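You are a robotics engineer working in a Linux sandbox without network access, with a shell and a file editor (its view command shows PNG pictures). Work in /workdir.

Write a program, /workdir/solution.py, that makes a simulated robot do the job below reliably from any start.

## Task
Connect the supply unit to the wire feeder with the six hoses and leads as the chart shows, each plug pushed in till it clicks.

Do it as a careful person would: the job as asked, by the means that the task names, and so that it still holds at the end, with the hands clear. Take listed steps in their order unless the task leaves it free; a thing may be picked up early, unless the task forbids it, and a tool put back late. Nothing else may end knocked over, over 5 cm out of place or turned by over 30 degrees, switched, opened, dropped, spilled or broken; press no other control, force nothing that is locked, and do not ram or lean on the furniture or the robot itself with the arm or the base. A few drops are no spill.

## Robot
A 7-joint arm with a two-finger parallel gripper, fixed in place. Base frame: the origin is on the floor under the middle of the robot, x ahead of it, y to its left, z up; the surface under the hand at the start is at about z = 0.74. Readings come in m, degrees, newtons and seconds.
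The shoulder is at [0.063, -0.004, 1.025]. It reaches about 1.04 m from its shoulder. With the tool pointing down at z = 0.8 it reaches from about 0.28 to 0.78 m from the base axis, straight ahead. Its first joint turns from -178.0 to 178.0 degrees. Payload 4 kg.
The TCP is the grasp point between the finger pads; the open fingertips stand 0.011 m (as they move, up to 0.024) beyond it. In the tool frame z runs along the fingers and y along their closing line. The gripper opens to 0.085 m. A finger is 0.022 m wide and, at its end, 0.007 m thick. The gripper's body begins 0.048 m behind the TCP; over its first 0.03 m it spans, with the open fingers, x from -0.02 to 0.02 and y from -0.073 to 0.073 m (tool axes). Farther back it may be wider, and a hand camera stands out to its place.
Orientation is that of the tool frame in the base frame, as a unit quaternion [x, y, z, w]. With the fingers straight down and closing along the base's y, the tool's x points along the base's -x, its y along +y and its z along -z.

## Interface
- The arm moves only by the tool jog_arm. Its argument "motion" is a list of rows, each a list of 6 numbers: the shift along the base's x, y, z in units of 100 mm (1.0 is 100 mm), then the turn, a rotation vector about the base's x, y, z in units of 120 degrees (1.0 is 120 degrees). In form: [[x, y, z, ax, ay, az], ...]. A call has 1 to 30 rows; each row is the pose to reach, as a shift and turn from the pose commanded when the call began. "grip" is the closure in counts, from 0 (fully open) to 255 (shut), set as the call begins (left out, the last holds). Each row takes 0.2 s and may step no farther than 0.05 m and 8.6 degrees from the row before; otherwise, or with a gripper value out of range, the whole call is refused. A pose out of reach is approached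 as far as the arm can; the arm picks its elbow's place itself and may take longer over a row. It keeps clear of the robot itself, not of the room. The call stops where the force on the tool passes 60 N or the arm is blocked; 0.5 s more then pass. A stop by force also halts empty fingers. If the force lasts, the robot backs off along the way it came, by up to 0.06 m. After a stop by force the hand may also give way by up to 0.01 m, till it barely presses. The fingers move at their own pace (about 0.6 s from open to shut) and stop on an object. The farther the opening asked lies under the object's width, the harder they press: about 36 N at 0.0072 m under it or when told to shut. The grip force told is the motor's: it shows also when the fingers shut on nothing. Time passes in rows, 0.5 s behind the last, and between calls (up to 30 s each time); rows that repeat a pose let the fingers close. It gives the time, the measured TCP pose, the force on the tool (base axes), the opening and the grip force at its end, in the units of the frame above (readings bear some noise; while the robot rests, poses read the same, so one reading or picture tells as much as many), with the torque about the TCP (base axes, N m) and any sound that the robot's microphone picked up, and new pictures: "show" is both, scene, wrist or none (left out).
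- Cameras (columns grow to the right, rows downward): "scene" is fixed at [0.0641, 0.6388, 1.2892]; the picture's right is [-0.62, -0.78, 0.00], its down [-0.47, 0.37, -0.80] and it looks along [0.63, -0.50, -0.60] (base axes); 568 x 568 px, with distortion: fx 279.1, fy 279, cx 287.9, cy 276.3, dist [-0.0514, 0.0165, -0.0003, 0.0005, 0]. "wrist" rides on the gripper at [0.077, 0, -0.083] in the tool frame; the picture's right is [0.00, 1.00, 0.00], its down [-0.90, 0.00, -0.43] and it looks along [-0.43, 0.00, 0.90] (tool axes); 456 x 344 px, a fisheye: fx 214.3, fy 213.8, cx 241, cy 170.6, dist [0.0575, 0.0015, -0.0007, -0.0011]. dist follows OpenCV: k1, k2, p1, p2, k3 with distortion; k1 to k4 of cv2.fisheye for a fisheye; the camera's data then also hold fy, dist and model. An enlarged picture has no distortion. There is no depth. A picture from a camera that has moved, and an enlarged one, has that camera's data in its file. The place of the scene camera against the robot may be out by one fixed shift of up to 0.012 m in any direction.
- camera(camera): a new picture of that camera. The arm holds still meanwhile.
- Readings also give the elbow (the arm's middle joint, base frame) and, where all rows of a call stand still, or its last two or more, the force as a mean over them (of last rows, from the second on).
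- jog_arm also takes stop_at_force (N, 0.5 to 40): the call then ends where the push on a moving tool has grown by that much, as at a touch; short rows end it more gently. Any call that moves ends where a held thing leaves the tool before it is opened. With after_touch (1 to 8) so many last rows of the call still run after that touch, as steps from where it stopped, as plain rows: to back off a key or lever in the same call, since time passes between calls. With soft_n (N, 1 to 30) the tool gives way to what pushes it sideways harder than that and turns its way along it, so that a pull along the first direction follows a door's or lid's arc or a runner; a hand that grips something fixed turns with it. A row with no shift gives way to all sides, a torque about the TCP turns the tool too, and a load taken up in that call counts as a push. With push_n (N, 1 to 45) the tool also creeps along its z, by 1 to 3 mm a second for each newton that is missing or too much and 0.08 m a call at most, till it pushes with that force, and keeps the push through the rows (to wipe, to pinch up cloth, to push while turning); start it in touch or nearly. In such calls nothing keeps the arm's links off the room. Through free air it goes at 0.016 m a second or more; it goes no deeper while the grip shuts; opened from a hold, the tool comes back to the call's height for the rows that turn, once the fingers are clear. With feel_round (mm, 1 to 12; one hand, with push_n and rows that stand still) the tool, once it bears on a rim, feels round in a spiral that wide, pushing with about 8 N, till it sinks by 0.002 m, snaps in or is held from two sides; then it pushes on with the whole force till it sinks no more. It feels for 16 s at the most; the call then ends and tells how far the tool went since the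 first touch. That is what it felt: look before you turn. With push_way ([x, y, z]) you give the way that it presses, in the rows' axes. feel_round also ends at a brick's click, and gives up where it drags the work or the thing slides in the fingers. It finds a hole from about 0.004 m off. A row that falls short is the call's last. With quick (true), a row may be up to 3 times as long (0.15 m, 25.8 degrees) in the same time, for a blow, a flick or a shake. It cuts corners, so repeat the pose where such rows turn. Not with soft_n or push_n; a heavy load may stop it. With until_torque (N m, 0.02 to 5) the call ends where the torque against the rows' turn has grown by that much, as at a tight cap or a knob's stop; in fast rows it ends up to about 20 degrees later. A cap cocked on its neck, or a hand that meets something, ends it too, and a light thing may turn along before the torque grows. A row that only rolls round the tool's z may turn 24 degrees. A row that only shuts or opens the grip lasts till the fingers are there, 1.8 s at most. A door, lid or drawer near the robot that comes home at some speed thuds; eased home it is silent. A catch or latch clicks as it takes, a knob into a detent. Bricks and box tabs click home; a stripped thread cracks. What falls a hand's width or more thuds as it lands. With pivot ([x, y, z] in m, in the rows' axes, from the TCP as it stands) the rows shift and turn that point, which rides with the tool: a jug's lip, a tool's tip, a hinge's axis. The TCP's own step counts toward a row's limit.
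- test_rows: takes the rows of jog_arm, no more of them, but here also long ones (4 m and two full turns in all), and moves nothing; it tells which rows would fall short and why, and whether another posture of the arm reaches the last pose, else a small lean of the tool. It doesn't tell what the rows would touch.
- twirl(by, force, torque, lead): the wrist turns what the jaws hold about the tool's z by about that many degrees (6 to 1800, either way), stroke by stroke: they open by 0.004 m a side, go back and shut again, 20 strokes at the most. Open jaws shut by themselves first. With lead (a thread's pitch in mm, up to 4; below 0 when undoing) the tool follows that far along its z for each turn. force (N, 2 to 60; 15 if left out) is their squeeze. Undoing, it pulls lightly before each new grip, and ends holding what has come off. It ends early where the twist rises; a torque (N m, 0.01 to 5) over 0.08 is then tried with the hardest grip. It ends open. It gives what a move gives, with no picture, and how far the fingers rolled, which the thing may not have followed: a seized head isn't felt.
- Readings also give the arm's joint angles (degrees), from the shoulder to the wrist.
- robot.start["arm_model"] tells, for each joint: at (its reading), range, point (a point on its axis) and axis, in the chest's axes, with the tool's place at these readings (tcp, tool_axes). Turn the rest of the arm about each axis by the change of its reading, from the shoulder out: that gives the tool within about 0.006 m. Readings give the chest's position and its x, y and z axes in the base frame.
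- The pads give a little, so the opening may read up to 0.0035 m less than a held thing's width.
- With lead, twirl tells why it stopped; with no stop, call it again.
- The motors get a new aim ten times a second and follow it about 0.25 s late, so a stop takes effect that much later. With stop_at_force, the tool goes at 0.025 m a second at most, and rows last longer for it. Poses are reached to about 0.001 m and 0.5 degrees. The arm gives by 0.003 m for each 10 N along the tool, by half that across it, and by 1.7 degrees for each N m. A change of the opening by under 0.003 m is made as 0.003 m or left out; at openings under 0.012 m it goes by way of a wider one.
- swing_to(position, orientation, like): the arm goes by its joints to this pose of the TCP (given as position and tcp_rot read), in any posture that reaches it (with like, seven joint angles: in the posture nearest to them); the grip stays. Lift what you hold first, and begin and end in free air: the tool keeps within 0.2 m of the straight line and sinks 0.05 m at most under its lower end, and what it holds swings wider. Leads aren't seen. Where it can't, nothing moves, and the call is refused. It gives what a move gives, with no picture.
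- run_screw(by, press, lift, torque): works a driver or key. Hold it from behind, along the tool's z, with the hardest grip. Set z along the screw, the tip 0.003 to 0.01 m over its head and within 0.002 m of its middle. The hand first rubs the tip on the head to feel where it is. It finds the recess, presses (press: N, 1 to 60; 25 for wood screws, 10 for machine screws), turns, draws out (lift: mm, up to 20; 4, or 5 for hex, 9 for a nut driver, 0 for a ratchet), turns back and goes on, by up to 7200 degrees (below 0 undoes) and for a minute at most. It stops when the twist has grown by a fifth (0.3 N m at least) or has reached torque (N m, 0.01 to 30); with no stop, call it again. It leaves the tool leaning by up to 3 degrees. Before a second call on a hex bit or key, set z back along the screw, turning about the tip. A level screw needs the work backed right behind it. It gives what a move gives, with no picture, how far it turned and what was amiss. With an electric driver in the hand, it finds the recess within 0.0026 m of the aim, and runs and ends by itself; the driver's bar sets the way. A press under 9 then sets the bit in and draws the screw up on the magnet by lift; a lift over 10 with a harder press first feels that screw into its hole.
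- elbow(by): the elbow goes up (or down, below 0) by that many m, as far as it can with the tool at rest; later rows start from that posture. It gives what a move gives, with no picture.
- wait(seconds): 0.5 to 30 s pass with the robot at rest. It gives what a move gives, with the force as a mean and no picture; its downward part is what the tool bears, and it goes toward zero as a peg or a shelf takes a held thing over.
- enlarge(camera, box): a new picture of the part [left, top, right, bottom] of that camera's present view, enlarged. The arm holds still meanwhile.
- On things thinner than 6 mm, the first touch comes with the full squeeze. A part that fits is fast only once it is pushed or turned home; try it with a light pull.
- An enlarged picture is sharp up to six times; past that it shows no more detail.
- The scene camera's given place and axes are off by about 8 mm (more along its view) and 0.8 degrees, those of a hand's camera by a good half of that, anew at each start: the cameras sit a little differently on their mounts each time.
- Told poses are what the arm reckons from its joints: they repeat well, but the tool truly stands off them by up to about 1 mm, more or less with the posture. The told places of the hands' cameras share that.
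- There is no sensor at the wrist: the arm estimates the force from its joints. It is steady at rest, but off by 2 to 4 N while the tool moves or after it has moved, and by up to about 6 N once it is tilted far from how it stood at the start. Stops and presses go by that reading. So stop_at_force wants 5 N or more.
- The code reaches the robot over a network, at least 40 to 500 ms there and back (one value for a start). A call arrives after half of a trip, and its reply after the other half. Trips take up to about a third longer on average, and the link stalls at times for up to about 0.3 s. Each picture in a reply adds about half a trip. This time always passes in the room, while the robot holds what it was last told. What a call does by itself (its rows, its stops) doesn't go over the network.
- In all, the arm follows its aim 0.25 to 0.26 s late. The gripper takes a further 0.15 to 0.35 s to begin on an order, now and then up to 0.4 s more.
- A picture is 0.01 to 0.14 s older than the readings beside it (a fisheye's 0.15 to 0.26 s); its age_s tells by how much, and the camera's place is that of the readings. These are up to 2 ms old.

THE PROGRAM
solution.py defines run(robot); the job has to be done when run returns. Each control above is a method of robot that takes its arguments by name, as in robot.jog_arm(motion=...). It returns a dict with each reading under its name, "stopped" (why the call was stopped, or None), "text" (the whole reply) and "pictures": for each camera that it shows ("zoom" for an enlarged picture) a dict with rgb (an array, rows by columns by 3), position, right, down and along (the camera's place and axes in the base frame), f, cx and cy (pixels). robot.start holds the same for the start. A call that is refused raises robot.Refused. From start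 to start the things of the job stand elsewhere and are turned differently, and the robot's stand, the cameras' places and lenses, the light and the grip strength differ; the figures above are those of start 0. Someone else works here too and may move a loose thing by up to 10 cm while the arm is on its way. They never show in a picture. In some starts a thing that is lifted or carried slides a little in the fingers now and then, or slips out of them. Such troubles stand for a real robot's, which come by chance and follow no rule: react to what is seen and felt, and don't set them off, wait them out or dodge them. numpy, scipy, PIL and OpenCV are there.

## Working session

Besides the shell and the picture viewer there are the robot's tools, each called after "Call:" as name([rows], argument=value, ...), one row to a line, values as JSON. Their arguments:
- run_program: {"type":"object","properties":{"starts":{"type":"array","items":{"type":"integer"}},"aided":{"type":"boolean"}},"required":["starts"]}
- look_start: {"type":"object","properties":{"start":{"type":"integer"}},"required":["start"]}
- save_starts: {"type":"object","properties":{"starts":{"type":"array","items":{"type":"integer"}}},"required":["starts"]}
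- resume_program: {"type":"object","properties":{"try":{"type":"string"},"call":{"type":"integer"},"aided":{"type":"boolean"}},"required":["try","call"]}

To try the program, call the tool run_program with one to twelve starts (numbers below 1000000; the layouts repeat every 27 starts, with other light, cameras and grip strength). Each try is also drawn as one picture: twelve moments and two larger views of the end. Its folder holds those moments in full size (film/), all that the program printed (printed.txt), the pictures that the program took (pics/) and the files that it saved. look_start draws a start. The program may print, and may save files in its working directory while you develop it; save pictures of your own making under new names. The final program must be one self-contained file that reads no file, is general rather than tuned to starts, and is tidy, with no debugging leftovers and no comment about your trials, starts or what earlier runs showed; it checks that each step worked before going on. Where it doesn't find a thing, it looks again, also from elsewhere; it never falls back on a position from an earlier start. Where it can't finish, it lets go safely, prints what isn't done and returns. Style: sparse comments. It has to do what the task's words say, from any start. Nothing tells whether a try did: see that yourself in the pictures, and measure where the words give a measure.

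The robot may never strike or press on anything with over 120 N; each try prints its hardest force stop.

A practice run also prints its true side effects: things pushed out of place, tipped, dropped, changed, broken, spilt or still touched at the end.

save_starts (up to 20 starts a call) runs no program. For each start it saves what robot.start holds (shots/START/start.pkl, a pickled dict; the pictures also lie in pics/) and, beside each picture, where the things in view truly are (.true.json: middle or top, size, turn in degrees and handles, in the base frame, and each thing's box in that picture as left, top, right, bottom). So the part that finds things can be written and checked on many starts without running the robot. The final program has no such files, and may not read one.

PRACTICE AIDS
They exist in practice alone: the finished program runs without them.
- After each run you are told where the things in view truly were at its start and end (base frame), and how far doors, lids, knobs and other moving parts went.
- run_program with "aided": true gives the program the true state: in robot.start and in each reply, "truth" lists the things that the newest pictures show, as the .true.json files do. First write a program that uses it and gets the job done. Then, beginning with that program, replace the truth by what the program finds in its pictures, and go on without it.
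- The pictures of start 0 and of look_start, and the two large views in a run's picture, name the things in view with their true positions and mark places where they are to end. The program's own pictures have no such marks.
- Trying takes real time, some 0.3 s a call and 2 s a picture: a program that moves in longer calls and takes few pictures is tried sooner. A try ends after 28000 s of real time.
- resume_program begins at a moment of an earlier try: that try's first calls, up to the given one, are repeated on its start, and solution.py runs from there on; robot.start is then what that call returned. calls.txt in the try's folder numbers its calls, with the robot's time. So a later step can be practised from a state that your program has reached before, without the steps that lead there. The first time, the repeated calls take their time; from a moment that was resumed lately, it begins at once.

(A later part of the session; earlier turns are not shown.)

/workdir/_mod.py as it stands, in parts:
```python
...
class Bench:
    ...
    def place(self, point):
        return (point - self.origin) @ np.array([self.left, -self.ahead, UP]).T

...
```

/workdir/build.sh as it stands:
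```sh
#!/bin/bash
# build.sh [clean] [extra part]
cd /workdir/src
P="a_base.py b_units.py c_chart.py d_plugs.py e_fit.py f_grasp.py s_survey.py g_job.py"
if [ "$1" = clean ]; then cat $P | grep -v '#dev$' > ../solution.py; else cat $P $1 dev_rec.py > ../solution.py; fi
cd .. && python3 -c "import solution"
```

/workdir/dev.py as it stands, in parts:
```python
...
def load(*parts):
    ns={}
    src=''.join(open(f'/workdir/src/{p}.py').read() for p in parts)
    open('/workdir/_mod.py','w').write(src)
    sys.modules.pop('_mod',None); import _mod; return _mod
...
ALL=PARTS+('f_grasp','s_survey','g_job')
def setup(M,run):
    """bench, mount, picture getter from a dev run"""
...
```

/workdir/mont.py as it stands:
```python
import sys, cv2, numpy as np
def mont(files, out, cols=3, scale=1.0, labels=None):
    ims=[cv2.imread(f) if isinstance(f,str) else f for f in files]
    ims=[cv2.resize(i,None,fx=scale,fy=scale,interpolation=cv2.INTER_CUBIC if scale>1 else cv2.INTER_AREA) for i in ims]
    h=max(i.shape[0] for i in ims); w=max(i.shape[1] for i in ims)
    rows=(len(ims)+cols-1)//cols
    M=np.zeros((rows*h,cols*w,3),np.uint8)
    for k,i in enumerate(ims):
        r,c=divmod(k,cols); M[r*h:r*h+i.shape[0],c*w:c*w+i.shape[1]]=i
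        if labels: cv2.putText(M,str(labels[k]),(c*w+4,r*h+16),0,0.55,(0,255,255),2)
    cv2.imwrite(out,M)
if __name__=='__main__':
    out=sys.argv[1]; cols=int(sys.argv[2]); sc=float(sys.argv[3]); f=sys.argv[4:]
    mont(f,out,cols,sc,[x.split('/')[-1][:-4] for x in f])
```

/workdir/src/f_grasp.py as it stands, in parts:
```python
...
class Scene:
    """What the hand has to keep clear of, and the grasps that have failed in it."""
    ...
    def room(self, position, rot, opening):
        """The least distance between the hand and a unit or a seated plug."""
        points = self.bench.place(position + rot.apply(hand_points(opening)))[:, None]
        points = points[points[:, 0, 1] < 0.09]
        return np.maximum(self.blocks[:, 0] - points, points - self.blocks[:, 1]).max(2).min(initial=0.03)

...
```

```bash
cd /workdir && python3 - <<'E'
import re
for n in "a_base b_units c_chart d_plugs e_fit f_grasp s_survey g_job".split():
    p=f'src/{n}.py'; s=open(p).read()
    if n=='s_survey' and '# ---' not in s: s="# ---------------------------------------------------------------- the survey\n\n"+s.lstrip('\n')
    s=s.strip('\n')+'\n'
    s=re.sub(r'\n{4,}','\n\n\n',s)
    if n!='a_base': s='\n\n'+s
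    open(p,'w').write(s)
E
./build.sh; python3 dry.py 019_start43:44 020_start49:130 020_start49:233 | cut -c1-200
```

```text
019_start43:44 free the green plug in socket 5 of the wire feeder 0.4s
    --- free the green plug in socket 5 of the wire feeder [-0.229  0.021  0.009]
    ways [(4.3, 'green', 1, 'cable'), (4.8, 'red', 1, 'body'), (9.6, 'red', 1, 'cable'), (6.0, 'green', 0, 'body'), (9.0, 'green', 0, 'cable')]
    free place [-0.272  0.204  0.009] -28.122 1.1797781 tail 0.094
    grasp [-48.  -0.   0.] 3.4 width 0.0075
    1.1s
020_start49:130 connect the black plug in socket 2 of the wire feeder 0.2s
    0.2s
020_start49:233 free the grey plug in socket 6 of the wire feeder 0.2s
    --- free the grey plug in socket 6 of the wire feeder [-0.058  0.091  0.009]
    ways [(2.1, 'grey', 1, 'body'), (4.2, 'grey', 1, 'cable')]
    free place [0.016 0.276 0.009] -50.0 1.6063384 tail 0.004
    grasp [ 9. -0.  0.] 2.8 width 0.018
    0.4s
```

Call:
run_program(starts=[29,42,86,67,97,73,76,51,79,53,34,74])

```text
start 29: the program ran to its end; ended at 805 s after 466 calls; force stops 0; side effects: none; picture: runs/021_start29/film.png
truly, at the start (base frame, m): black current lead middle [0.219, -0.4, 0.745]; black plug middle [0.518, -0.413, 0.751], turned -86.0 degrees; black plug middle [-0.079, -0.384, 0.751], turned -87.0 degrees; blue coolant hose middle [0.405, -0.292, 0.745]; blue plug middle [0.698, -0.343, 0.749], turned -98.0 degrees; blue plug middle [0.117, -0.219, 0.749], turned -107.0 degrees; red coolant hose middle [0.343, -0.504, 0.744]; red plug middle [0.641, -0.492, 0.749], turned -86.0 degrees; red plug middle [0.045, -0.515, 0.749], turned -86.0 degrees; green gas hose middle [0.31, -0.374, 0.744]; green plug middle [0.608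, -0.373, 0.749], turned -86.0 degrees; green plug middle [0.012, -0.367, 0.749], turned -91.0 degrees; grey control lead middle [0.333, -0.463, 0.744]; grey plug middle [0.629, -0.457, 0.749], turned -88.0 degrees; grey plug middle [0.036, -0.469, 0.749], turned -87.0 degrees; yellow sensing lead middle [0.197, -0.287, 0.744]
truly, at the end (base frame, m): black current lead middle [0.391, -0.405, 0.764]; black plug middle [0.585, -0.529, 0.785], turned -172.0 degrees; black plug middle [0.199, -0.529, 0.785], turned 62.0 degrees; blue coolant hose middle [0.344, -0.403, 0.769]; blue plug middle [0.539, -0.528, 0.785], turned -180.0 degrees; blue plug middle [0.153, -0.528, 0.785], turned 175.0 degrees; red coolant hose middle [0.38, -0.39, 0.757]; red plug middle [0.494, -0.528, 0.785], turned 179.0 degrees; red plug middle [0.245, -0.528, 0.785], turned 2.0 degrees; green gas hose middle [0.255, -0.404, 0.765]; green plug middle [0.447, -0.528, 0.785], turned -179.0 degrees; green plug middle [0.062, -0.528, 0.785], turned 74.0 degrees; grey control lead middle [0.21, -0.406, 0.761]; grey plug middle [0.401, -0.526, 0.785], turned 163.0 degrees; grey plug middle [0.015, -0.526, 0.786], turned -175.0 degrees; yellow sensing lead middle [0.233, -0.378, 0.763]
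Trying again: the red plug sits badly in the fingers.
Trying again: the grey lead slipped out of the fingers.
All twelve plugs are home.

start 42: the program ran to its end; ended at 842 s after 411 calls; force stops 0; side effects: none; picture: runs/021_start42/film.png
truly, at the start (base frame, m): black current lead middle [0.452, -0.292, 0.745]; black plug middle [0.66, -0.078, 0.751], turned -41.0 degrees; black plug middle [0.243, -0.507, 0.751], turned -40.0 degrees; blue coolant hose middle [0.382, -0.096, 0.744]; blue plug middle [0.59, 0.118, 0.749], turned -42.0 degrees; blue plug middle [0.173, -0.308, 0.749], turned -42.0 degrees; red coolant hose middle [0.544, -0.313, 0.744]; red plug middle [0.752, -0.099, 0.749], turned -42.0 degrees; red plug middle [0.336, -0.526, 0.749], turned -42.0 degrees; green gas hose middle [0.517, -0.155, 0.745]; green plug middle [0.722, 0.062, 0.749], turned -46.0 degrees; green plug middle [0.309, -0.368, 0.749], turned -42.0 degrees; grey control lead middle [0.54, -0.24, 0.744]; grey plug middle [0.739, -0.021, 0.749], turned -41.0 degrees; grey plug middle [0.34, -0.46, 0.749], turned -41.0 degrees; yellow sensing lead middle [0.533, -0.11, 0.744]
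truly, at the end (base frame, m): black current lead middle [0.561, -0.152, 0.766]; black plug middle [0.787, -0.102, 0.785], turned -134.0 degrees; black plug middle [0.515, -0.375, 0.785], turned 112.0 degrees; blue coolant hose middle [0.53, -0.182, 0.774]; blue plug middle [0.754, -0.134, 0.785], turned -137.0 degrees; blue plug middle [0.482, -0.406, 0.785], turned 69.0 degrees; red coolant hose middle [0.541, -0.146, 0.758]; red plug middle [0.722, -0.166, 0.785], turned -8.0 degrees; red plug middle [0.546, -0.342, 0.785], turned 46.0 degrees; green gas hose middle [0.465, -0.248, 0.765]; green plug middle [0.689, -0.199, 0.785], turned -133.0 degrees; green plug middle [0.417, -0.471, 0.785], turned -137.0 degrees; grey control lead middle [0.44, -0.274, 0.764]; grey plug middle [0.656, -0.23, 0.785], turned -163.0 degrees; grey plug middle [0.383, -0.503, 0.786], turned -131.0 degrees; yellow sensing lead middle [0.437, -0.241, 0.762]
All twelve plugs are home.

start 86: the program ran to its end; ended at 829 s after 465 calls; force stops 0; side effects: none; picture: runs/021_start86/film.png
truly, at the start (base frame, m): black current lead middle [0.453, 0.12, 0.745]; black plug middle [0.458, 0.418, 0.751], turned 2.0 degrees; black plug middle [0.447, -0.179, 0.751], turned 2.0 degrees; blue coolant hose middle [0.314, 0.088, 0.744]; blue plug middle [0.296, 0.385, 0.749], turned 6.0 degrees; blue plug middle [0.331, -0.21, 0.749], turned 6.0 degrees; red coolant hose middle [0.551, 0.235, 0.744]; red plug middle [0.567, 0.532, 0.749], turned -3.0 degrees; red plug middle [0.536, -0.063, 0.749], turned 0.0 degrees; green gas hose middle [0.428, 0.199, 0.744]; green plug middle [0.43, 0.497, 0.749], turned 2.0 degrees; green plug middle [0.425,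 -0.099, 0.749], turned 2.0 degrees; grey control lead middle [0.568, 0.13, 0.744]; grey plug middle [0.584, 0.426, 0.749], turned -3.0 degrees; grey plug middle [0.565, -0.167, 0.749], turned 2.0 degrees; yellow sensing lead middle [0.355, 0.265, 0.744]
truly, at the end (base frame, m): black current lead middle [0.457, 0.292, 0.76]; black plug middle [0.579, 0.485, 0.785], turned -88.0 degrees; black plug middle [0.579, 0.099, 0.785], turned 166.0 degrees; blue coolant hose middle [0.454, 0.245, 0.772]; blue plug middle [0.578, 0.439, 0.785], turned -90.0 degrees; blue plug middle [0.578, 0.053, 0.785], turned -139.0 degrees; red coolant hose middle [0.432, 0.277, 0.76]; red plug middle [0.578, 0.393, 0.785], turned -84.0 degrees; red plug middle [0.578, 0.145, 0.785], turned 92.0 degrees; green gas hose middle [0.455, 0.153, 0.765]; green plug middle [0.578, 0.347, 0.785], turned -80.0 degrees; green plug middle [0.578, -0.039, 0.785], turned -91.0 degrees; grey control lead middle [0.453, 0.116, 0.767]; grey plug middle [0.576, 0.301, 0.785], turned -86.0 degrees; grey plug middle [0.576, -0.084, 0.785], turned 91.0 degrees; yellow sensing lead middle [0.428, 0.129, 0.763]
All twelve plugs are home.

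start 67: the program ran to its end; ended at 796 s after 435 calls; force stops 0; side effects: none; picture: runs/021_start67/film.png
truly, at the start (base frame, m): black current lead middle [0.603, 0.034, 0.745]; black plug middle [0.564, 0.331, 0.751], turned 11.0 degrees; black plug middle [0.642, -0.262, 0.751], turned 11.0 degrees; blue coolant hose middle [0.389, 0.146, 0.744]; blue plug middle [0.414, 0.442, 0.749], turned -3.0 degrees; blue plug middle [0.362, -0.151, 0.749], turned -3.0 degrees; red coolant hose middle [0.662, 0.143, 0.744]; red plug middle [0.664, 0.441, 0.749], turned 2.0 degrees; red plug middle [0.66, -0.155, 0.749], turned 2.0 degrees; green gas hose middle [0.46, 0.217, 0.748]; green plug middle [0.541, 0.488, 0.749], turned 1.0 degrees; green plug middle [0.272, 0.007, 0.716], turned 175.0 degrees; grey control lead middle [0.511, 0.085, 0.744]; grey plug middle [0.481, 0.38, 0.749], turned 7.0 degrees; grey plug middle [0.541, -0.21, 0.749], turned 5.0 degrees; yellow sensing lead middle [0.479, 0.202, 0.744]
truly, at the end (base frame, m): black current lead middle [0.557, 0.242, 0.76]; black plug middle [0.679, 0.435, 0.785], turned 88.0 degrees; black plug middle [0.679, 0.05, 0.785], turned 154.0 degrees; blue coolant hose middle [0.553, 0.196, 0.774]; blue plug middle [0.678, 0.389, 0.785], turned -97.0 degrees; blue plug middle [0.678, 0.004, 0.785], turned 92.0 degrees; red coolant hose middle [0.532, 0.229, 0.76]; red plug middle [0.678, 0.343, 0.785], turned 80.0 degrees; red plug middle [0.678, 0.095, 0.785], turned 91.0 degrees; green gas hose middle [0.554, 0.106, 0.767]; green plug middle [0.678, 0.297, 0.785], turned -90.0 degrees; green plug middle [0.678, -0.088, 0.785], turned -90.0 degrees; grey control lead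 middle [0.553, 0.059, 0.768]; grey plug middle [0.676, 0.251, 0.785], turned -90.0 degrees; grey plug middle [0.676, -0.135, 0.785], turned -90.0 degrees; yellow sensing lead middle [0.529, 0.083, 0.762]
Trying again: the red lead slipped out of the fingers.
All twelve plugs are home.

start 97: the program ran to its end; ended at 754 s after 442 calls; force stops 0; side effects: none; picture: runs/021_start97/film.png
truly, at the start (base frame, m): black current lead middle [0.505, 0.175, 0.746]; black plug middle [0.514, 0.473, 0.751], turned -6.0 degrees; black plug middle [0.501, -0.123, 0.751], turned -2.0 degrees; blue coolant hose middle [0.389, 0.279, 0.746]; blue plug middle [0.451, 0.567, 0.749], turned -8.0 degrees; blue plug middle [0.25, 0.023, 0.749], turned 142.0 degrees; red coolant hose middle [0.603, 0.157, 0.744]; red plug middle [0.61, 0.455, 0.749], turned 2.0 degrees; red plug middle [0.594, -0.141, 0.749], turned 4.0 degrees; green gas hose middle [0.49, 0.174, 0.747]; green plug middle [0.477, 0.461, 0.749], turned 170.0 degrees; green plug middle [0.623, -0.079, 0.749], turned 38.0 degrees; grey control lead middle [0.494, 0.071, 0.745]; grey plug middle [0.546, 0.363, 0.749], turned 174.0 degrees; grey plug middle [0.47, -0.223, 0.749], turned 1.0 degrees; yellow sensing lead middle [0.387, 0.062, 0.744]
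truly, at the end (base frame, m): black current lead middle [0.505, 0.242, 0.761]; black plug middle [0.629, 0.435, 0.785], turned -89.0 degrees; black plug middle [0.629, 0.049, 0.785], turned -93.0 degrees; blue coolant hose middle [0.505, 0.192, 0.764]; blue plug middle [0.628, 0.389, 0.785], turned 52.0 degrees; blue plug middle [0.628, 0.003, 0.785], turned 93.0 degrees; red coolant hose middle [0.481, 0.218, 0.763]; red plug middle [0.627, 0.343, 0.785], turned 89.0 degrees; red plug middle [0.628, 0.095, 0.785], turned 91.0 degrees; green gas hose middle [0.506, 0.106, 0.763]; green plug middle [0.628, 0.297, 0.785], turned -77.0 degrees; green plug middle [0.628, -0.088, 0.785], turned -93.0 degrees; grey control lead middle [0.508, 0.061, 0.76]; grey plug middle [0.626, 0.251, 0.785], turned -105.0 degrees; grey plug middle [0.626, -0.135, 0.786], turned -86.0 degrees; yellow sensing lead middle [0.478, 0.084, 0.763]
Trying again: the grey lead slipped out of the fingers.
All twelve plugs are home.

start 73: the program ran to its end; ended at 783 s after 454 calls; force stops 0; side effects: none; picture: runs/021_start73/film.png
truly, at the start (base frame, m): black current lead middle [0.466, 0.105, 0.748]; black plug middle [0.574, 0.375, 0.758], turned 145.0 degrees; black plug middle [0.45, -0.189, 0.751], turned 4.0 degrees; blue coolant hose middle [0.301, 0.101, 0.744]; blue plug middle [0.317, 0.398, 0.749], turned -1.0 degrees; blue plug middle [0.284, -0.197, 0.749], turned -1.0 degrees; red coolant hose middle [0.546, 0.249, 0.744]; red plug middle [0.557, 0.546, 0.749], turned 2.0 degrees; red plug middle [0.535, -0.049, 0.749], turned 2.0 degrees; green gas hose middle [0.408, 0.219, 0.744]; green plug middle [0.406, 0.517, 0.749], turned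 -1.0 degrees; green plug middle [0.413, -0.079, 0.749], turned 2.0 degrees; grey control lead middle [0.562, 0.127, 0.743]; grey plug middle [0.58, 0.422, 0.751], turned 149.0 degrees; grey plug middle [0.565, -0.17, 0.749], turned 0.0 degrees; yellow sensing lead middle [0.473, 0.283, 0.744]
truly, at the end (base frame, m): black current lead middle [0.452, 0.288, 0.769]; black plug middle [0.579, 0.485, 0.785], turned -89.0 degrees; black plug middle [0.579, 0.099, 0.785], turned -91.0 degrees; blue coolant hose middle [0.454, 0.246, 0.774]; blue plug middle [0.578, 0.439, 0.785], turned 98.0 degrees; blue plug middle [0.578, 0.053, 0.785], turned 89.0 degrees; red coolant hose middle [0.433, 0.272, 0.758]; red plug middle [0.578, 0.393, 0.785], turned 87.0 degrees; red plug middle [0.578, 0.145, 0.785], turned 92.0 degrees; green gas hose middle [0.454, 0.155, 0.766]; green plug middle [0.578, 0.347, 0.785], turned -90.0 degrees; green plug middle [0.578, -0.039, 0.785], turned -80.0 degrees; grey control lead middle [0.453, 0.112, 0.772]; grey plug middle [0.576, 0.301, 0.785], turned -91.0 degrees; grey plug middle [0.576, -0.085, 0.786], turned -88.0 degrees; yellow sensing lead middle [0.429, 0.139, 0.763]
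All twelve plugs are home.

start 76: the program ran to its end; ended at 797 s after 463 calls; force stops 0; side effects: none; picture: runs/021_start76/film.png
truly, at the start (base frame, m): black current lead middle [0.458, 0.279, 0.745]; black plug middle [0.456, 0.578, 0.751], turned 4.0 degrees; black plug middle [0.46, -0.02, 0.751], turned 4.0 degrees; blue coolant hose middle [0.282, 0.191, 0.744]; blue plug middle [0.258, 0.489, 0.749], turned 7.0 degrees; blue plug middle [0.305, -0.106, 0.749], turned 7.0 degrees; red coolant hose middle [0.572, 0.173, 0.744]; red plug middle [0.552, 0.47, 0.749], turned 6.0 degrees; red plug middle [0.591, -0.125, 0.749], turned 6.0 degrees; green gas hose middle [0.408, 0.258, 0.744]; green plug middle [0.408, 0.556, 0.749], turned 2.0 degrees; green plug middle [0.409, -0.04, 0.749], turned 2.0 degrees; grey control lead middle [0.49, 0.19, 0.744]; grey plug middle [0.511, 0.486, 0.749], turned -3.0 degrees; grey plug middle [0.469, -0.106, 0.749], turned -3.0 degrees; yellow sensing lead middle [0.368, 0.22, 0.744]
truly, at the end (base frame, m): black current lead middle [0.456, 0.344, 0.761]; black plug middle [0.579, 0.535, 0.785], turned 87.0 degrees; black plug middle [0.579, 0.15, 0.785], turned -95.0 degrees; blue coolant hose middle [0.454, 0.297, 0.771]; blue plug middle [0.578, 0.489, 0.785], turned 85.0 degrees; blue plug middle [0.578, 0.103, 0.785], turned -87.0 degrees; red coolant hose middle [0.431, 0.317, 0.761]; red plug middle [0.578, 0.443, 0.785], turned 87.0 degrees; red plug middle [0.578, 0.195, 0.785], turned 91.0 degrees; green gas hose middle [0.455, 0.205, 0.763]; green plug middle [0.578, 0.397, 0.785], turned 51.0 degrees; green plug middle [0.578, 0.012, 0.785], turned -91.0 degrees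; grey control lead middle [0.457, 0.165, 0.76]; grey plug middle [0.576, 0.351, 0.785], turned 138.0 degrees; grey plug middle [0.576, -0.035, 0.785], turned -85.0 degrees; yellow sensing lead middle [0.429, 0.176, 0.761]
Trying again: the red lead could not be carried all the way.
Trying again: the red lead could not be carried all the way.
All twelve plugs are home.

start 51: the program ran to its end; ended at 757 s after 433 calls; force stops 0; side effects: none; picture: runs/021_start51/film.png
truly, at the start (base frame, m): black current lead middle [0.549, 0.293, 0.746]; black plug middle [0.602, 0.588, 0.751], turned 5.0 degrees; black plug middle [0.495, -0.001, 0.751], turned -83.0 degrees; blue coolant hose middle [0.399, 0.289, 0.748]; blue plug middle [0.397, 0.575, 0.749], turned 168.0 degrees; blue plug middle [0.528, 0.034, 0.758], turned 41.0 degrees; red coolant hose middle [0.548, 0.088, 0.745]; red plug middle [0.599, 0.381, 0.749], turned -6.0 degrees; red plug middle [0.479, -0.201, 0.749], turned -3.0 degrees; green gas hose middle [0.465, 0.173, 0.744]; green plug middle [0.474, 0.471, 0.749], turned 0.0 degrees; green plug middle [0.455, -0.125, 0.749], turned 0.0 degrees; grey control lead middle [0.523, 0.197, 0.744]; grey plug middle [0.528, 0.491, 0.749], turned -3.0 degrees; grey plug middle [0.534, -0.094, 0.749], turned -9.0 degrees; yellow sensing lead middle [0.371, 0.112, 0.744]
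truly, at the end (base frame, m): black current lead middle [0.507, 0.294, 0.759]; black plug middle [0.629, 0.485, 0.785], turned -85.0 degrees; black plug middle [0.629, 0.099, 0.785], turned 92.0 degrees; blue coolant hose middle [0.504, 0.254, 0.769]; blue plug middle [0.628, 0.439, 0.785], turned -90.0 degrees; blue plug middle [0.628, 0.054, 0.785], turned -91.0 degrees; red coolant hose middle [0.497, 0.264, 0.763]; red plug middle [0.628, 0.394, 0.785], turned -91.0 degrees; red plug middle [0.628, 0.145, 0.785], turned -87.0 degrees; green gas hose middle [0.505, 0.153, 0.761]; green plug middle [0.628, 0.347, 0.785], turned -73.0 degrees; green plug middle [0.628, -0.038, 0.785], turned -93.0 degrees; grey control lead middle [0.513, 0.119, 0.763]; grey plug middle [0.626, 0.302, 0.785], turned 129.0 degrees; grey plug middle [0.626, -0.085, 0.785], turned -88.0 degrees; yellow sensing lead middle [0.479, 0.131, 0.76]
All twelve plugs are home.

start 79: the program ran to its end; ended at 849 s after 486 calls; force stops 0; side effects: none; picture: runs/021_start79/film.png
truly, at the start (base frame, m): black current lead middle [0.49, 0.153, 0.745]; black plug middle [0.466, 0.451, 0.751], turned 8.0 degrees; black plug middle [0.513, -0.145, 0.751], turned 8.0 degrees; blue coolant hose middle [0.351, 0.136, 0.746]; blue plug middle [0.295, 0.428, 0.749], turned 5.0 degrees; blue plug middle [0.403, -0.156, 0.749], turned -177.0 degrees; red coolant hose middle [0.558, 0.251, 0.744]; red plug middle [0.552, 0.549, 0.749], turned 3.0 degrees; red plug middle [0.563, -0.046, 0.749], turned 3.0 degrees; green gas hose middle [0.36, 0.163, 0.745]; green plug middle [0.382, 0.459, 0.749], turned 0.0 degrees; green plug middle [0.349, -0.133, 0.749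], turned 7.0 degrees; grey control lead middle [0.573, 0.145, 0.744]; grey plug middle [0.564, 0.442, 0.749], turned 5.0 degrees; grey plug middle [0.583, -0.151, 0.749], turned 4.0 degrees; yellow sensing lead middle [0.371, 0.28, 0.744]
truly, at the end (base frame, m): black current lead middle [0.455, 0.341, 0.765]; black plug middle [0.579, 0.535, 0.785], turned -91.0 degrees; black plug middle [0.579, 0.149, 0.785], turned -93.0 degrees; blue coolant hose middle [0.454, 0.287, 0.772]; blue plug middle [0.578, 0.489, 0.785], turned -89.0 degrees; blue plug middle [0.578, 0.103, 0.785], turned -89.0 degrees; red coolant hose middle [0.434, 0.325, 0.758]; red plug middle [0.578, 0.443, 0.785], turned 90.0 degrees; red plug middle [0.577, 0.195, 0.785], turned 91.0 degrees; green gas hose middle [0.454, 0.206, 0.766]; green plug middle [0.578, 0.397, 0.785], turned -39.0 degrees; green plug middle [0.578, 0.012, 0.785], turned -93.0 degrees; grey control lead middle [0.457, 0.157, 0.761]; grey plug middle [0.576, 0.351, 0.785], turned 90.0 degrees; grey plug middle [0.576, -0.035, 0.786], turned 91.0 degrees; yellow sensing lead middle [0.439, 0.217, 0.764]
Trying again: the black lead slipped out of the fingers.
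All twelve plugs are home.

start 53: the program ran to its end; ended at 777 s after 432 calls; force stops 0; side effects: none; picture: runs/021_start53/film.png
truly, at the start (base frame, m): black current lead middle [0.484, 0.043, 0.746]; black plug middle [0.455, 0.339, 0.751], turned -165.0 degrees; black plug middle [0.47, -0.255, 0.751], turned -7.0 degrees; blue coolant hose middle [0.325, 0.033, 0.744]; blue plug middle [0.322, 0.331, 0.749], turned 2.0 degrees; blue plug middle [0.326, -0.265, 0.749], turned 3.0 degrees; red coolant hose middle [0.56, 0.122, 0.744]; red plug middle [0.56, 0.42, 0.749], turned 2.0 degrees; red plug middle [0.559, -0.176, 0.749], turned 2.0 degrees; green gas hose middle [0.388, 0.125, 0.746]; green plug middle [0.381, 0.422, 0.749], turned -177.0 degrees; green plug middle [0.416, -0.172, 0.749], turned 1.0 degrees; grey control lead middle [0.432, 0.112, 0.744]; grey plug middle [0.479, 0.404, 0.749], turned -2.0 degrees; grey plug middle [0.368, -0.175, 0.749], turned -20.0 degrees; yellow sensing lead middle [0.358, 0.256, 0.746]
truly, at the end (base frame, m): black current lead middle [0.456, 0.242, 0.761]; black plug middle [0.579, 0.435, 0.785], turned -89.0 degrees; black plug middle [0.579, 0.049, 0.785], turned 112.0 degrees; blue coolant hose middle [0.454, 0.189, 0.77]; blue plug middle [0.578, 0.389, 0.785], turned -89.0 degrees; blue plug middle [0.578, 0.004, 0.785], turned -104.0 degrees; red coolant hose middle [0.431, 0.221, 0.761]; red plug middle [0.578, 0.343, 0.785], turned 88.0 degrees; red plug middle [0.578, 0.095, 0.785], turned 91.0 degrees; green gas hose middle [0.455, 0.106, 0.765]; green plug middle [0.578, 0.297, 0.785], turned 91.0 degrees; green plug middle [0.578, -0.088, 0.785],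 turned 89.0 degrees; grey control lead middle [0.492, 0.053, 0.759]; grey plug middle [0.576, 0.251, 0.786], turned -169.0 degrees; grey plug middle [0.576, -0.135, 0.785], turned -89.0 degrees; yellow sensing lead middle [0.45, 0.13, 0.763]
All twelve plugs are home.

start 34: the program ran to its end; ended at 933 s after 476 calls; force stops 0; side effects: none; picture: runs/021_start34/film.png
truly, at the start (base frame, m): black current lead middle [0.51, 0.202, 0.745]; black plug middle [0.513, 0.5, 0.751], turned 4.0 degrees; black plug middle [0.506, -0.097, 0.751], turned 3.0 degrees; blue coolant hose middle [0.451, 0.313, 0.746]; blue plug middle [0.424, 0.597, 0.749], turned 172.0 degrees; blue plug middle [0.599, 0.067, 0.749], turned 43.0 degrees; red coolant hose middle [0.546, 0.112, 0.744]; red plug middle [0.578, 0.408, 0.749], turned -4.0 degrees; red plug middle [0.513, -0.184, 0.749], turned -4.0 degrees; green gas hose middle [0.461, 0.2, 0.744]; green plug middle [0.46, 0.498, 0.749], turned 4.0 degrees; green plug middle [0.46, -0.098, 0.749], turned 4.0 degrees; grey control lead middle [0.585, 0.217, 0.744]; grey plug middle [0.621, 0.511, 0.749], turned -5.0 degrees; grey plug middle [0.55, -0.078, 0.749], turned -5.0 degrees; yellow sensing lead middle [0.36, 0.124, 0.744]
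truly, at the end (base frame, m): black current lead middle [0.506, 0.285, 0.764]; black plug middle [0.629, 0.485, 0.785], turned 89.0 degrees; black plug middle [0.629, 0.099, 0.785], turned 124.0 degrees; blue coolant hose middle [0.506, 0.256, 0.764]; blue plug middle [0.628, 0.439, 0.785], turned -90.0 degrees; blue plug middle [0.628, 0.053, 0.785], turned -90.0 degrees; red coolant hose middle [0.499, 0.275, 0.762]; red plug middle [0.628, 0.393, 0.785], turned -91.0 degrees; red plug middle [0.628, 0.145, 0.785], turned -88.0 degrees; green gas hose middle [0.505, 0.155, 0.762]; green plug middle [0.628, 0.347, 0.785], turned -70.0 degrees; green plug middle [0.628, -0.039, 0.785], turned -94.0 degrees; grey control lead middle [0.512, 0.112, 0.762]; grey plug middle [0.626, 0.301, 0.785], turned 84.0 degrees; grey plug middle [0.626, -0.085, 0.785], turned 91.0 degrees; yellow sensing lead middle [0.479, 0.134, 0.762]
All twelve plugs are home.

start 74: the program ran to its end; ended at 817 s after 431 calls; force stops 0; side effects: none; picture: runs/021_start74/film.png
truly, at the start (base frame, m): black current lead middle [0.537, 0.243, 0.745]; black plug middle [0.563, 0.54, 0.751], turned 0.0 degrees; black plug middle [0.51, -0.055, 0.751], turned 2.0 degrees; blue coolant hose middle [0.391, 0.239, 0.745]; blue plug middle [0.448, 0.531, 0.749], turned -11.0 degrees; blue plug middle [0.32, -0.05, 0.749], turned -23.0 degrees; red coolant hose middle [0.604, 0.166, 0.744]; red plug middle [0.614, 0.464, 0.749], turned 158.0 degrees; red plug middle [0.595, -0.132, 0.749], turned 2.0 degrees; green gas hose middle [0.439, 0.037, 0.744]; green plug middle [0.456, 0.334, 0.749], turned -1.0 degrees; green plug middle [0.423, -0.261, 0.749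], turned -1.0 degrees; grey control lead middle [0.556, 0.14, 0.744]; grey plug middle [0.592, 0.433, 0.749], turned -15.0 degrees; grey plug middle [0.545, -0.156, 0.749], turned 0.0 degrees; yellow sensing lead middle [0.358, 0.14, 0.744]
truly, at the end (base frame, m): black current lead middle [0.506, 0.241, 0.76]; black plug middle [0.629, 0.435, 0.785], turned -87.0 degrees; black plug middle [0.629, 0.049, 0.785], turned 152.0 degrees; blue coolant hose middle [0.503, 0.192, 0.772]; blue plug middle [0.628, 0.389, 0.785], turned 91.0 degrees; blue plug middle [0.628, 0.003, 0.785], turned 90.0 degrees; red coolant hose middle [0.482, 0.231, 0.761]; red plug middle [0.628, 0.343, 0.785], turned 89.0 degrees; red plug middle [0.627, 0.095, 0.785], turned 90.0 degrees; green gas hose middle [0.504, 0.103, 0.766]; green plug middle [0.628, 0.297, 0.785], turned 90.0 degrees; green plug middle [0.628, -0.089, 0.785], turned 90.0 degrees; grey control lead middle [0.508, 0.062, 0.759]; grey plug middle [0.626, 0.251, 0.785], turned 93.0 degrees; grey plug middle [0.626, -0.135, 0.785], turned -72.0 degrees; yellow sensing lead middle [0.479, 0.082, 0.764]
Trying again: the blue lead slipped out of the fingers.
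All twelve plugs are home.
```

```bash
cd /workdir; cp -r src src_021; grep -B9 -A3 "could not be carried" runs/021_start76/log.txt | cut -c1-230; grep -B10 -A3 "sits badly" runs/021_start29/log.txt | cut -c1-200; grep -h "  ! " runs/02[01]_*/log.txt | grep -v "heard: snap" | cut -d' ' -f4- | sed 's/[0-9.]\+/N/g' | cut -c1-170 | sort | uniq -c
```

```text
92   push 12.4 [-0.302 -12.4 -0.484]
100 === connect the red plug in socket 1 of the wire feeder
102 top red 0.9919 [-0.37 -0.0026 0.0087] -78.29 0.367
103 hover [-0.498 -0.399 -0.551]
104 near red 1.002 [-0.37 -0.0025 0.0074] -78.49 0.8177
104 grasp [-78.5 0.818 17] 2.406 True width 0.018 0.002217 [-0.362 0.0053 0.0286]
106 down [-0.0003 -0.0003 -0.0002] [-1 -0.7 1.4]
107 shut 0.018 [-0.7 -0.8 1.8]
108   ! jog_arm stopped in row 8: the force on the tool changed by as much as was asked; the commanded pose now lies on the row's line, as far along as the tool got []
108 TROUBLE the red lead could not be carried all the way
115 seat red 0.03809 [-0.0546 0.0089 0.0442] 0.2563 -0.005515
115 inspect the red plug in socket 1 of the wire feeder score 0.03809 out -8.22
119 === connect the green plug in socket 4 of the supply unit
--
140   push 11.3 [0.138 -15.7 -0.317]
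148 === connect the red plug in socket 1 of the wire feeder
150 top red 0.9928 [-0.369 -0.008 0.0087] -75.24 0.3946
151 hover [0.103 0.0756 -0.955]
152 near red 1.042 [-0.369 -0.0081 0.0079] -75.3 -0.183
152 grasp [-75.3 -0.183 17] 2.291 True width 0.018 0.002503 [-0.362 0 0.0284]
154 down [-0.0005 0 -0.0004] [-1 0.1 1.6]
155 shut 0.018 [-0.9 0.2 2]
156   ! jog_arm stopped in row 7: the force on the tool changed by as much as was asked; the commanded pose now lies on the row's line, as far along as the tool got []
156 TROUBLE the red lead could not be carried all the way
164 seat red 0.03742 [-0.0551 0.0096 0.0441] -0.9228 0.2089
164 inspect the red plug in socket 1 of the wire feeder score 0.03742 out -7.561
168 === connect the red plug in socket 3 of the supply unit
286 free place [0.388 0.288 0.0087] 48.41 1.341 tail 0.004112
295 === connect the red plug in socket 3 of the supply unit
297 top red 1.018 [0.391 0.287 0.0087] 122.8 0.4527
298 hover [0.265 1.4 0.0682]
299 near red 1.006 [0.391 0.287 0.0093] 122.8 -0.6242
299 grasp [32.7 4.4 0] 0.05568 True width 0.018 0.0055 [0.386 0.284 0.0269]
301 down [0.0011 -0.0009 0] [0.1 -1.2 0.3]
302 shut 0.0175 [0.2 -1 1.3]
305 hand red 0.9315 [0.194 0.0924 0.0506] 1.07 15.2
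305   in hand [-0.0075 0.0012 0.0171] [-0.983 0.0172 -0.181] tip moved [-2.8 1.7 -9.5]
306 TROUBLE the red plug sits badly in the fingers
308   ! jog_arm stopped in row 17: the force on the tool changed by as much as was asked; the commanded pose now lies on the row's line, as far along as the tool got []
313 seat red 0.1509 [0.193 -0.0059 0.0444] 0.5867 -1.362
313 inspect the red plug in socket 3 of the supply unit score 0.1509 out -22.87
      1 ! jog_arm None ['heard: pop, thud']
      5 ! jog_arm stopped in row N: the force on the tool changed by as much as was asked; the commanded pose now lies on the row's line, as far along as the tool got []
      1 ! jog_arm stopped in row N: the held thing left the tool; the commanded pose is now the measured one ['heard: thud']
      7 ! jog_arm stopped in row N: the held thing left the tool; the commanded pose is now the measured one []
```

View /workdir/runs/021_start53/film.png

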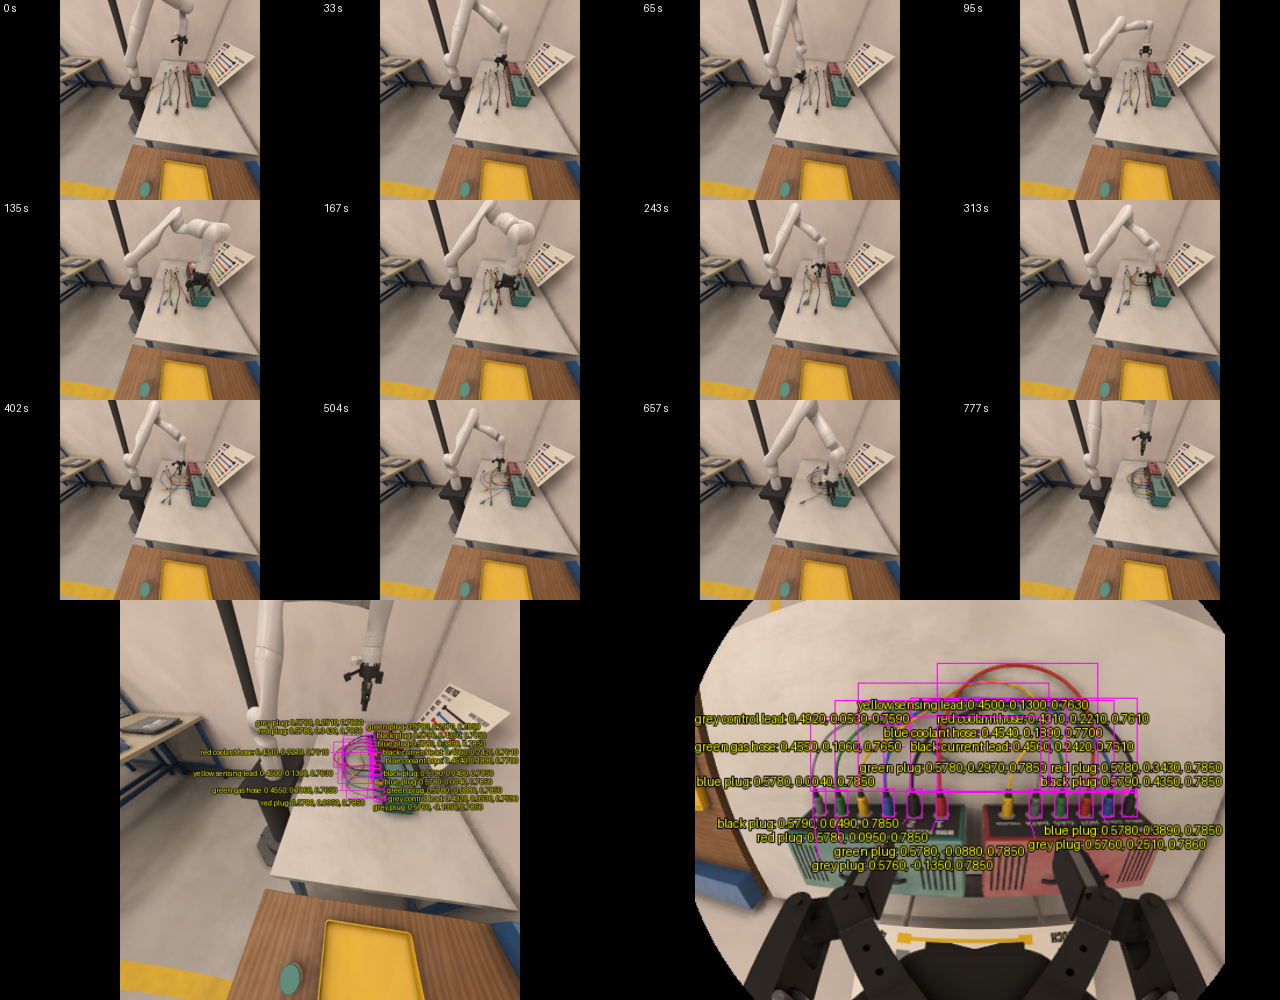

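```bash
cd /workdir && cat > clear.py <<'E'
from dev import *
import glob
from multiprocessing import Pool
M=load(*ALL); R=M.Rotation
def one(run):
    b,pic,log=setup(M,run); out=[]; sc=M.Scene(b,[],[])
    L=open(f'runs/{run}/log.txt').read().splitlines()
    last=None
    for i,(n,kw,o) in enumerate(log,1):
        if n=='jog_arm' and last is not None and i>10:
            p0,r0=np.array(last['position']),R.from_quat(last['tcp_rot'])
            op=min(last['grip_width'],o['grip_width']) if 'grip' in kw else last['grip_width']
            rows=np.array(kw['motion']); rooms=[]
            for row in rows:
                rooms.append(sc.room(p0+row[:3]/10,R.from_rotvec(row[3:]*120,degrees=True)*r0,op))
            k=int(np.argmin(rooms))
            if rooms[k]<0.002:
                ctx=[l for l in L if int(l.split()[0])<i and ('===' in l or '---' in l)]
                out.append((run,i,k+1,len(rows),round(rooms[k]*1000,1),round(op,3),b.place(p0+rows[k,:3]/10).round(3),kw.get('stop_at_force'),bool(o['stopped']),ctx[-1][:50] if ctx else ''))
        if 'position' in o and n not in('enlarge','camera'): last=o
    return out
if __name__=='__main__':
    runs=[r.split('/')[-1] for a in sys.argv[1:] for r in sorted(glob.glob(f'runs/{a}*'))]
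    with Pool(2) as p: res=sum(p.map(one,runs),[])
    for r in sorted(res,key=lambda r:r[4])[:40]: print(*r)
    print(len(res))
E
python3 clear.py 019 020 021
```

```text
021_start76 156 7 22 -4.4 0.018 [-0.328  0.019  0.096] 14 True 148 === connect the red plug in socket 1 of the wi
020_start31 108 5 22 -2.7 0.018 [-0.345  0.032  0.093] 14 False 100 === connect the red plug in socket 1 of the wi
021_start79 208 2 2 -1.3 0.018 [0.101 0.02  0.063] None False 149 === connect the grey plug in socket 5 of the s
021_start79 210 1 1 -1.3 0.018 [0.101 0.019 0.063] None False 149 === connect the grey plug in socket 5 of the s
021_start79 211 1 3 -1.3 0.027 [0.101 0.019 0.083] None False 149 === connect the grey plug in socket 5 of the s
021_start79 196 2 2 -1.1 0.018 [0.101 0.019 0.063] None False 149 === connect the grey plug in socket 5 of the s
021_start74 94 1 1 -0.7 0.018 [-0.055  0.024  0.065] None False 72 === connect the red plug in socket 1 of the wir
021_start76 108 7 22 -0.7 0.018 [-0.327  0.024  0.096] 14 True 100 === connect the red plug in socket 1 of the wi
021_start79 207 2 2 -0.7 0.018 [0.101 0.021 0.063] None False 149 === connect the grey plug in socket 5 of the s
021_start74 92 2 2 -0.6 0.018 [-0.055  0.025  0.066] None False 72 === connect the red plug in socket 1 of the wir
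021_start74 95 1 3 -0.4 0.026 [-0.054  0.022  0.085] None False 72 === connect the red plug in socket 1 of the wir
021_start79 195 2 2 -0.4 0.018 [0.101 0.019 0.063] None False 149 === connect the grey plug in socket 5 of the s
019_start9 35 6 22 -0.3 0.018 [-0.351  0.027  0.094] 14 False 27 === connect the red plug in socket 1 of the wir
019_start6 170 1 1 -0.1 0.018 [0.146 0.019 0.063] None False 145 === connect the green plug in socket 4 of the 
021_start74 91 2 2 -0.0 0.018 [-0.055  0.026  0.066] None False 72 === connect the red plug in socket 1 of the wir
019_start6 245 7 18 0.1 0.018 [0.317 0.04  0.094] 14 False 237 === connect the red plug in socket 3 of the su
021_start79 194 2 2 0.1 0.018 [0.101 0.02  0.063] None False 149 === connect the grey plug in socket 5 of the s
021_start79 206 2 2 0.3 0.018 [0.101 0.022 0.063] None False 149 === connect the grey plug in socket 5 of the s
019_start10 50 1 1 0.5 0.018 [0.056 0.02  0.063] None False 27 === connect the yellow plug in socket 6 of the 
019_start10 51 1 4 0.5 0.026 [0.056 0.02  0.078] None False 27 === connect the yellow plug in socket 6 of the 
019_start6 171 1 3 0.5 0.027 [0.146 0.019 0.084] None False 145 === connect the green plug in socket 4 of the 
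021_start67 217 1 4 0.5 0.026 [-0.147  0.02   0.079] None False 194 === connect the blue plug in socket 3 of the w
020_start49 108 5 22 0.6 0.018 [-0.342  0.02   0.094] 14 False 100 === connect the red plug in socket 1 of the wi
021_start67 216 1 1 0.7 0.018 [-0.147  0.021  0.063] None False 194 === connect the blue plug in socket 3 of the w
021_start79 193 2 2 0.7 0.018 [0.101 0.02  0.063] None False 149 === connect the grey plug in socket 5 of the s
019_start10 48 2 2 0.9 0.018 [0.056 0.021 0.064] None False 27 === connect the yellow plug in socket 6 of the 
019_start6 168 2 2 0.9 0.018 [0.146 0.02  0.064] None False 145 === connect the green plug in socket 4 of the 
019_start8 387 1 1 0.9 0.018 [-0.285  0.02   0.064] None False 365 === connect the grey plug in socket 6 of the w
021_start74 360 1 1 1.0 0.018 [-0.285  0.021  0.066] None False 339 === connect the grey plug in socket 6 of the w
021_start74 361 1 4 1.0 0.026 [-0.285  0.021  0.081] None False 339 === connect the grey plug in socket 6 of the w
021_start97 401 1 1 1.0 0.018 [0.239 0.02  0.063] None False 378 === connect the blue plug in socket 2 of the s
019_start6 137 2 2 1.1 0.018 [0.101 0.02  0.063] None False 114 === connect the grey plug in socket 5 of the s
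019_start6 167 2 2 1.1 0.018 [0.146 0.02  0.064] None False 145 === connect the green plug in socket 4 of the 
019_start8 152 1 1 1.1 0.018 [-0.055  0.02   0.063] None False 129 === connect the red plug in socket 1 of the wi
020_start27 288 1 1 1.1 0.018 [0.193 0.02  0.063] None False 265 === connect the red plug in socket 3 of the su
020_start27 289 1 4 1.1 0.027 [0.193 0.021 0.079] None False 265 === connect the red plug in socket 3 of the su
021_start79 192 2 2 1.1 0.018 [0.101 0.02  0.063] None False 149 === connect the grey plug in socket 5 of the s
019_start14 226 8 20 1.2 0.018 [0.34  0.04  0.092] 14 False 218 === connect the red plug in socket 3 of the su
019_start8 153 1 3 1.2 0.026 [-0.054  0.02   0.083] None False 129 === connect the red plug in socket 1 of the wi
020_start28 315 1 3 1.2 0.026 [-0.193  0.021  0.086] None False 291 === connect the yellow plug in socket 4 of the
86
```

```bash
cd /workdir && awk '$1>=149 && $1<=212' runs/021_start79/log.txt | cut -c1-150; for f in runs/019_* runs/02[01]_*; do n=$(grep -c " hole " $f/log.txt); s=$(grep -c "heard: snap" $f/log.txt); [ $n != $s ] && echo $f holes $n snaps $s; done; grep -c "hole None" runs/019_*/log.txt runs/02[01]_*/log.txt | grep -v ":0"
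```

```text
149 === connect the grey plug in socket 5 of the supply unit
151 top grey 0.7907 [0.149 0.155 0.0087] 122.8 2.312
152 hover [0.314 -0.135 -0.286]
153 near grey 0.8368 [0.149 0.155 0.0084] 122.8 0.7544
153 grasp [122.8 5.8 0] 0.1372 True width 0.018 0.0055 [0.144 0.152 0.0262]
155 down [-0.0007 0.0003 0.0002] [0.1 1.5 1.3]
156 shut 0.0179 [0.2 1.5 1.3]
159 hand grey 0.9977 [0.102 0.0916 0.0477] 0.2978 0.5696
159   in hand [-0.0049 0.0008 0.0199] [-0.997 0.0102 0.08] tip moved [-1.5 1.1 1.6]
161 hand grey 0.9827 [0.1 0.0486 0.0439] -0.2862 0.3637
161   in hand [-0.005 0.0006 0.0198] [-0.997 0.0079 0.0756] tip moved [-0.113 -0.27 -0.199]
161 hole [0.414 -0.0002 0.162]
163   push 0.6 [-0.0518 -0.617 -0.236]
164   push 2.1 [0.0048 -3.3 0.363]
165   push 4.601 [-0.154 -4.4 0.427]
166   push 6.501 [0.0027 -6.6 0.457]
167   push 8.801 [0.0026 -7 0.488]
168   push 12.6 [0.261 -7.6 0.219]
169   push 16.7 [0.0937 -8.3 0.28]
170   push 20.1 [0.152 -8.6 0.243]
171   push 24.3 [0.152 -8.6 0.139]
172   push 28.5 [-0.19 -8.7 -0.197]
173   push 28.6 [-0.123 -8.7 -0.4]
174   push 28.6 [-0.166 -8.8 -0.503]
175   push 28.6 [0.0763 -9 -0.503]
176   push 28.6 [0.142 -9.1 -0.704]
177   push 28.3 [0.0987 -9.1 -1]
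180 hand grey 0.9743 [0.102 0.0483 0.0446] -0.6944 1.964
180   in hand [-0.0044 0.001 0.0196] [-0.999 0.0007 0.0397] tip moved [0.486 0.201 -1.2]
180 hole [0.635 -0.0003 0.362]
182   push 0.4001 [-0.336 0.606 -0.0532]
183   push 2.1 [0.267 -3 -0.151]
184   push 5.1 [0.226 -4.1 0.0142]
185   push 7 [0.224 -6.4 -0.152]
186   push 9.801 [0.123 -6.9 -0.318]
187   push 13.1 [0.182 -7.9 -0.152]
188   push 16.2 [0.0753 -8.2 -0.386]
189   push 19.6 [0.309 -9.4 -0.551]
190   push 22.6 [0.374 -9.8 -0.417]
191   push 27.3 [0.433 -10 -0.419]
192   push 28.9 [0.473 -10.2 -0.613]
193   push 29.1 [0.0894 -10.6 -0.913]
194   push 29.4 [0.0879 -10.7 -1.2]
195   push 29.4 [0.228 -10.8 -1.6]
196   push 29.4 [0.25 -11.1 -1.8]
199 hand grey 0.8868 [0.101 0.0488 0.0447] 0.173 3.572
199   in hand [-0.0033 0.0008 0.0191] [-1 -0.0022 -0.0224] tip moved [1.1 -0.287 -2.3]
199 hole [0.658 -0.0003 0.485]
201   push -0.6001 [0.11 0.483 -0.292]
202   push 2.3 [-0.0927 -2.8 1]
203   push 5 [0.0062 -4.1 1.1]
204   push 5.4 [-0.0071 -6.2 0.951]
205   push 9.501 [-0.345 -6.8 1]
206   push 12.2 [-0.183 -7.5 1]
207   push 15.8 [-0.0842 -8.4 1]
208   ! jog_arm None ['heard: snap']
208   push 16.6 [-0.187 -11.9 1.1]
runs/019_start10 holes 13 snaps 12
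runs/019_start17 holes 13 snaps 12
runs/019_start32 holes 13 snaps 12
runs/020_start50 holes 13 snaps 12
runs/021_start29 holes 13 snaps 12
runs/021_start76 holes 13 snaps 12
runs/021_start79 holes 14 snaps 12
runs/020_start38/log.txt:1
```

```bash
cd /workdir && python3 - <<'E'
import glob,re,numpy as np
rows=[]
for f in sorted(glob.glob('runs/019_*/log.txt')+glob.glob('runs/02[01]_*/log.txt')):
    L=open(f).read().splitlines(); cur=None
    for k,l in enumerate(L):
        w=l.split()
        if w[1]=='===': what=' '.join(w[4:5]+w[8:9]+w[-1:])
        if w[1]=='hand': hand=l
        if w[1]=='hole':
            cur=dict(run=f[5:-8],i=int(w[0]),what=what,hand=hand.split(']')[1].split(),F=[],snap=False,p=[]); rows.append(cur)
        if w[1]=='push' and cur: cur['F'].append(float(w[2])); cur['p'].append([float(x) for x in l.split('[')[1].split(']')[0].split()])
        if 'heard: snap' in l and cur: cur['snap']=True
for r in rows:
    if not r['snap']: print(r['run'],r['i'],r['what'],r['hand'],np.round(r['F']),r['p'][0],r['p'][min(6,len(r['p'])-1)],r['p'][-1])
for c in 'black blue red green grey yellow'.split():
    F=[max(r['F']) for r in rows if r['snap'] and r['what'].startswith(c)]
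    print(c,len(F),np.percentile(F,[0,50,90,100]))
E
```

```text
019_start10 375 blue 2 unit ['-0.08418', '-0.07683'] [ 1.  4.  7. 12.] [0.229, 0.0881, -0.351] [0.186, -2.6, 0.191] [0.186, -2.6, 0.191]
019_start17 126 black 2 feeder ['0.05791', '-0.4375'] [-3.  2.  7. 10. 16.] [0.576, 0.189, -0.21] [-0.66, -2.7, 0.338] [-0.66, -2.7, 0.338]
019_start32 345 blue 2 unit ['-0.402', '-0.1531'] [-0.  2.  6. 12.] [-0.199, -0.211, -0.457] [0.0463, -2.6, 0.174] [0.0463, -2.6, 0.174]
020_start50 214 red 3 unit ['0.0857', '-0.2845'] [-1.  2.  7. 11. 17.] [-0.192, 0.541, -0.175] [-0.0625, -1.9, 0.244] [-0.0625, -1.9, 0.244]
021_start29 387 black 1 unit ['0.192', '0.214'] [ 0.  3.  6. 11. 14.] [0.909, -0.18, -0.806] [0.349, -2.9, -0.3] [0.349, -2.9, -0.3]
021_start76 315 black 2 feeder ['0.06979', '-0.2593'] [ 0.  4.  9. 13.] [0.22, 0.556, -0.75] [-0.362, -2.7, 0.238] [-0.362, -2.7, 0.238]
021_start79 161 grey 5 unit ['-0.2862', '0.3637'] [ 1.  2.  5.  7.  9. 13. 17. 20. 24. 28. 29. 29. 29. 29. 28.] [-0.0518, -0.617, -0.236] [0.0937, -8.3, 0.28] [0.0987, -9.1, -1.0]
021_start79 180 grey 5 unit ['-0.6944', '1.964'] [ 0.  2.  5.  7. 10. 13. 16. 20. 23. 27. 29. 29. 29. 29. 29.] [-0.336, 0.606, -0.0532] [0.0753, -8.2, -0.386] [0.25, -11.1, -1.8]
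black 72 [11.8   16.255 21.36  25.71 ]
blue 72 [11.1   15.445 18.06  24.6  ]
red 72 [10.8  15.15 17.09 19.1 ]
green 71 [11.2 15.3 19.1 25.7]
grey 73 [11.6  15.76 23.58 31.3 ]
yellow 72 [ 9.999 15.5   19.98  26.6  ]
```

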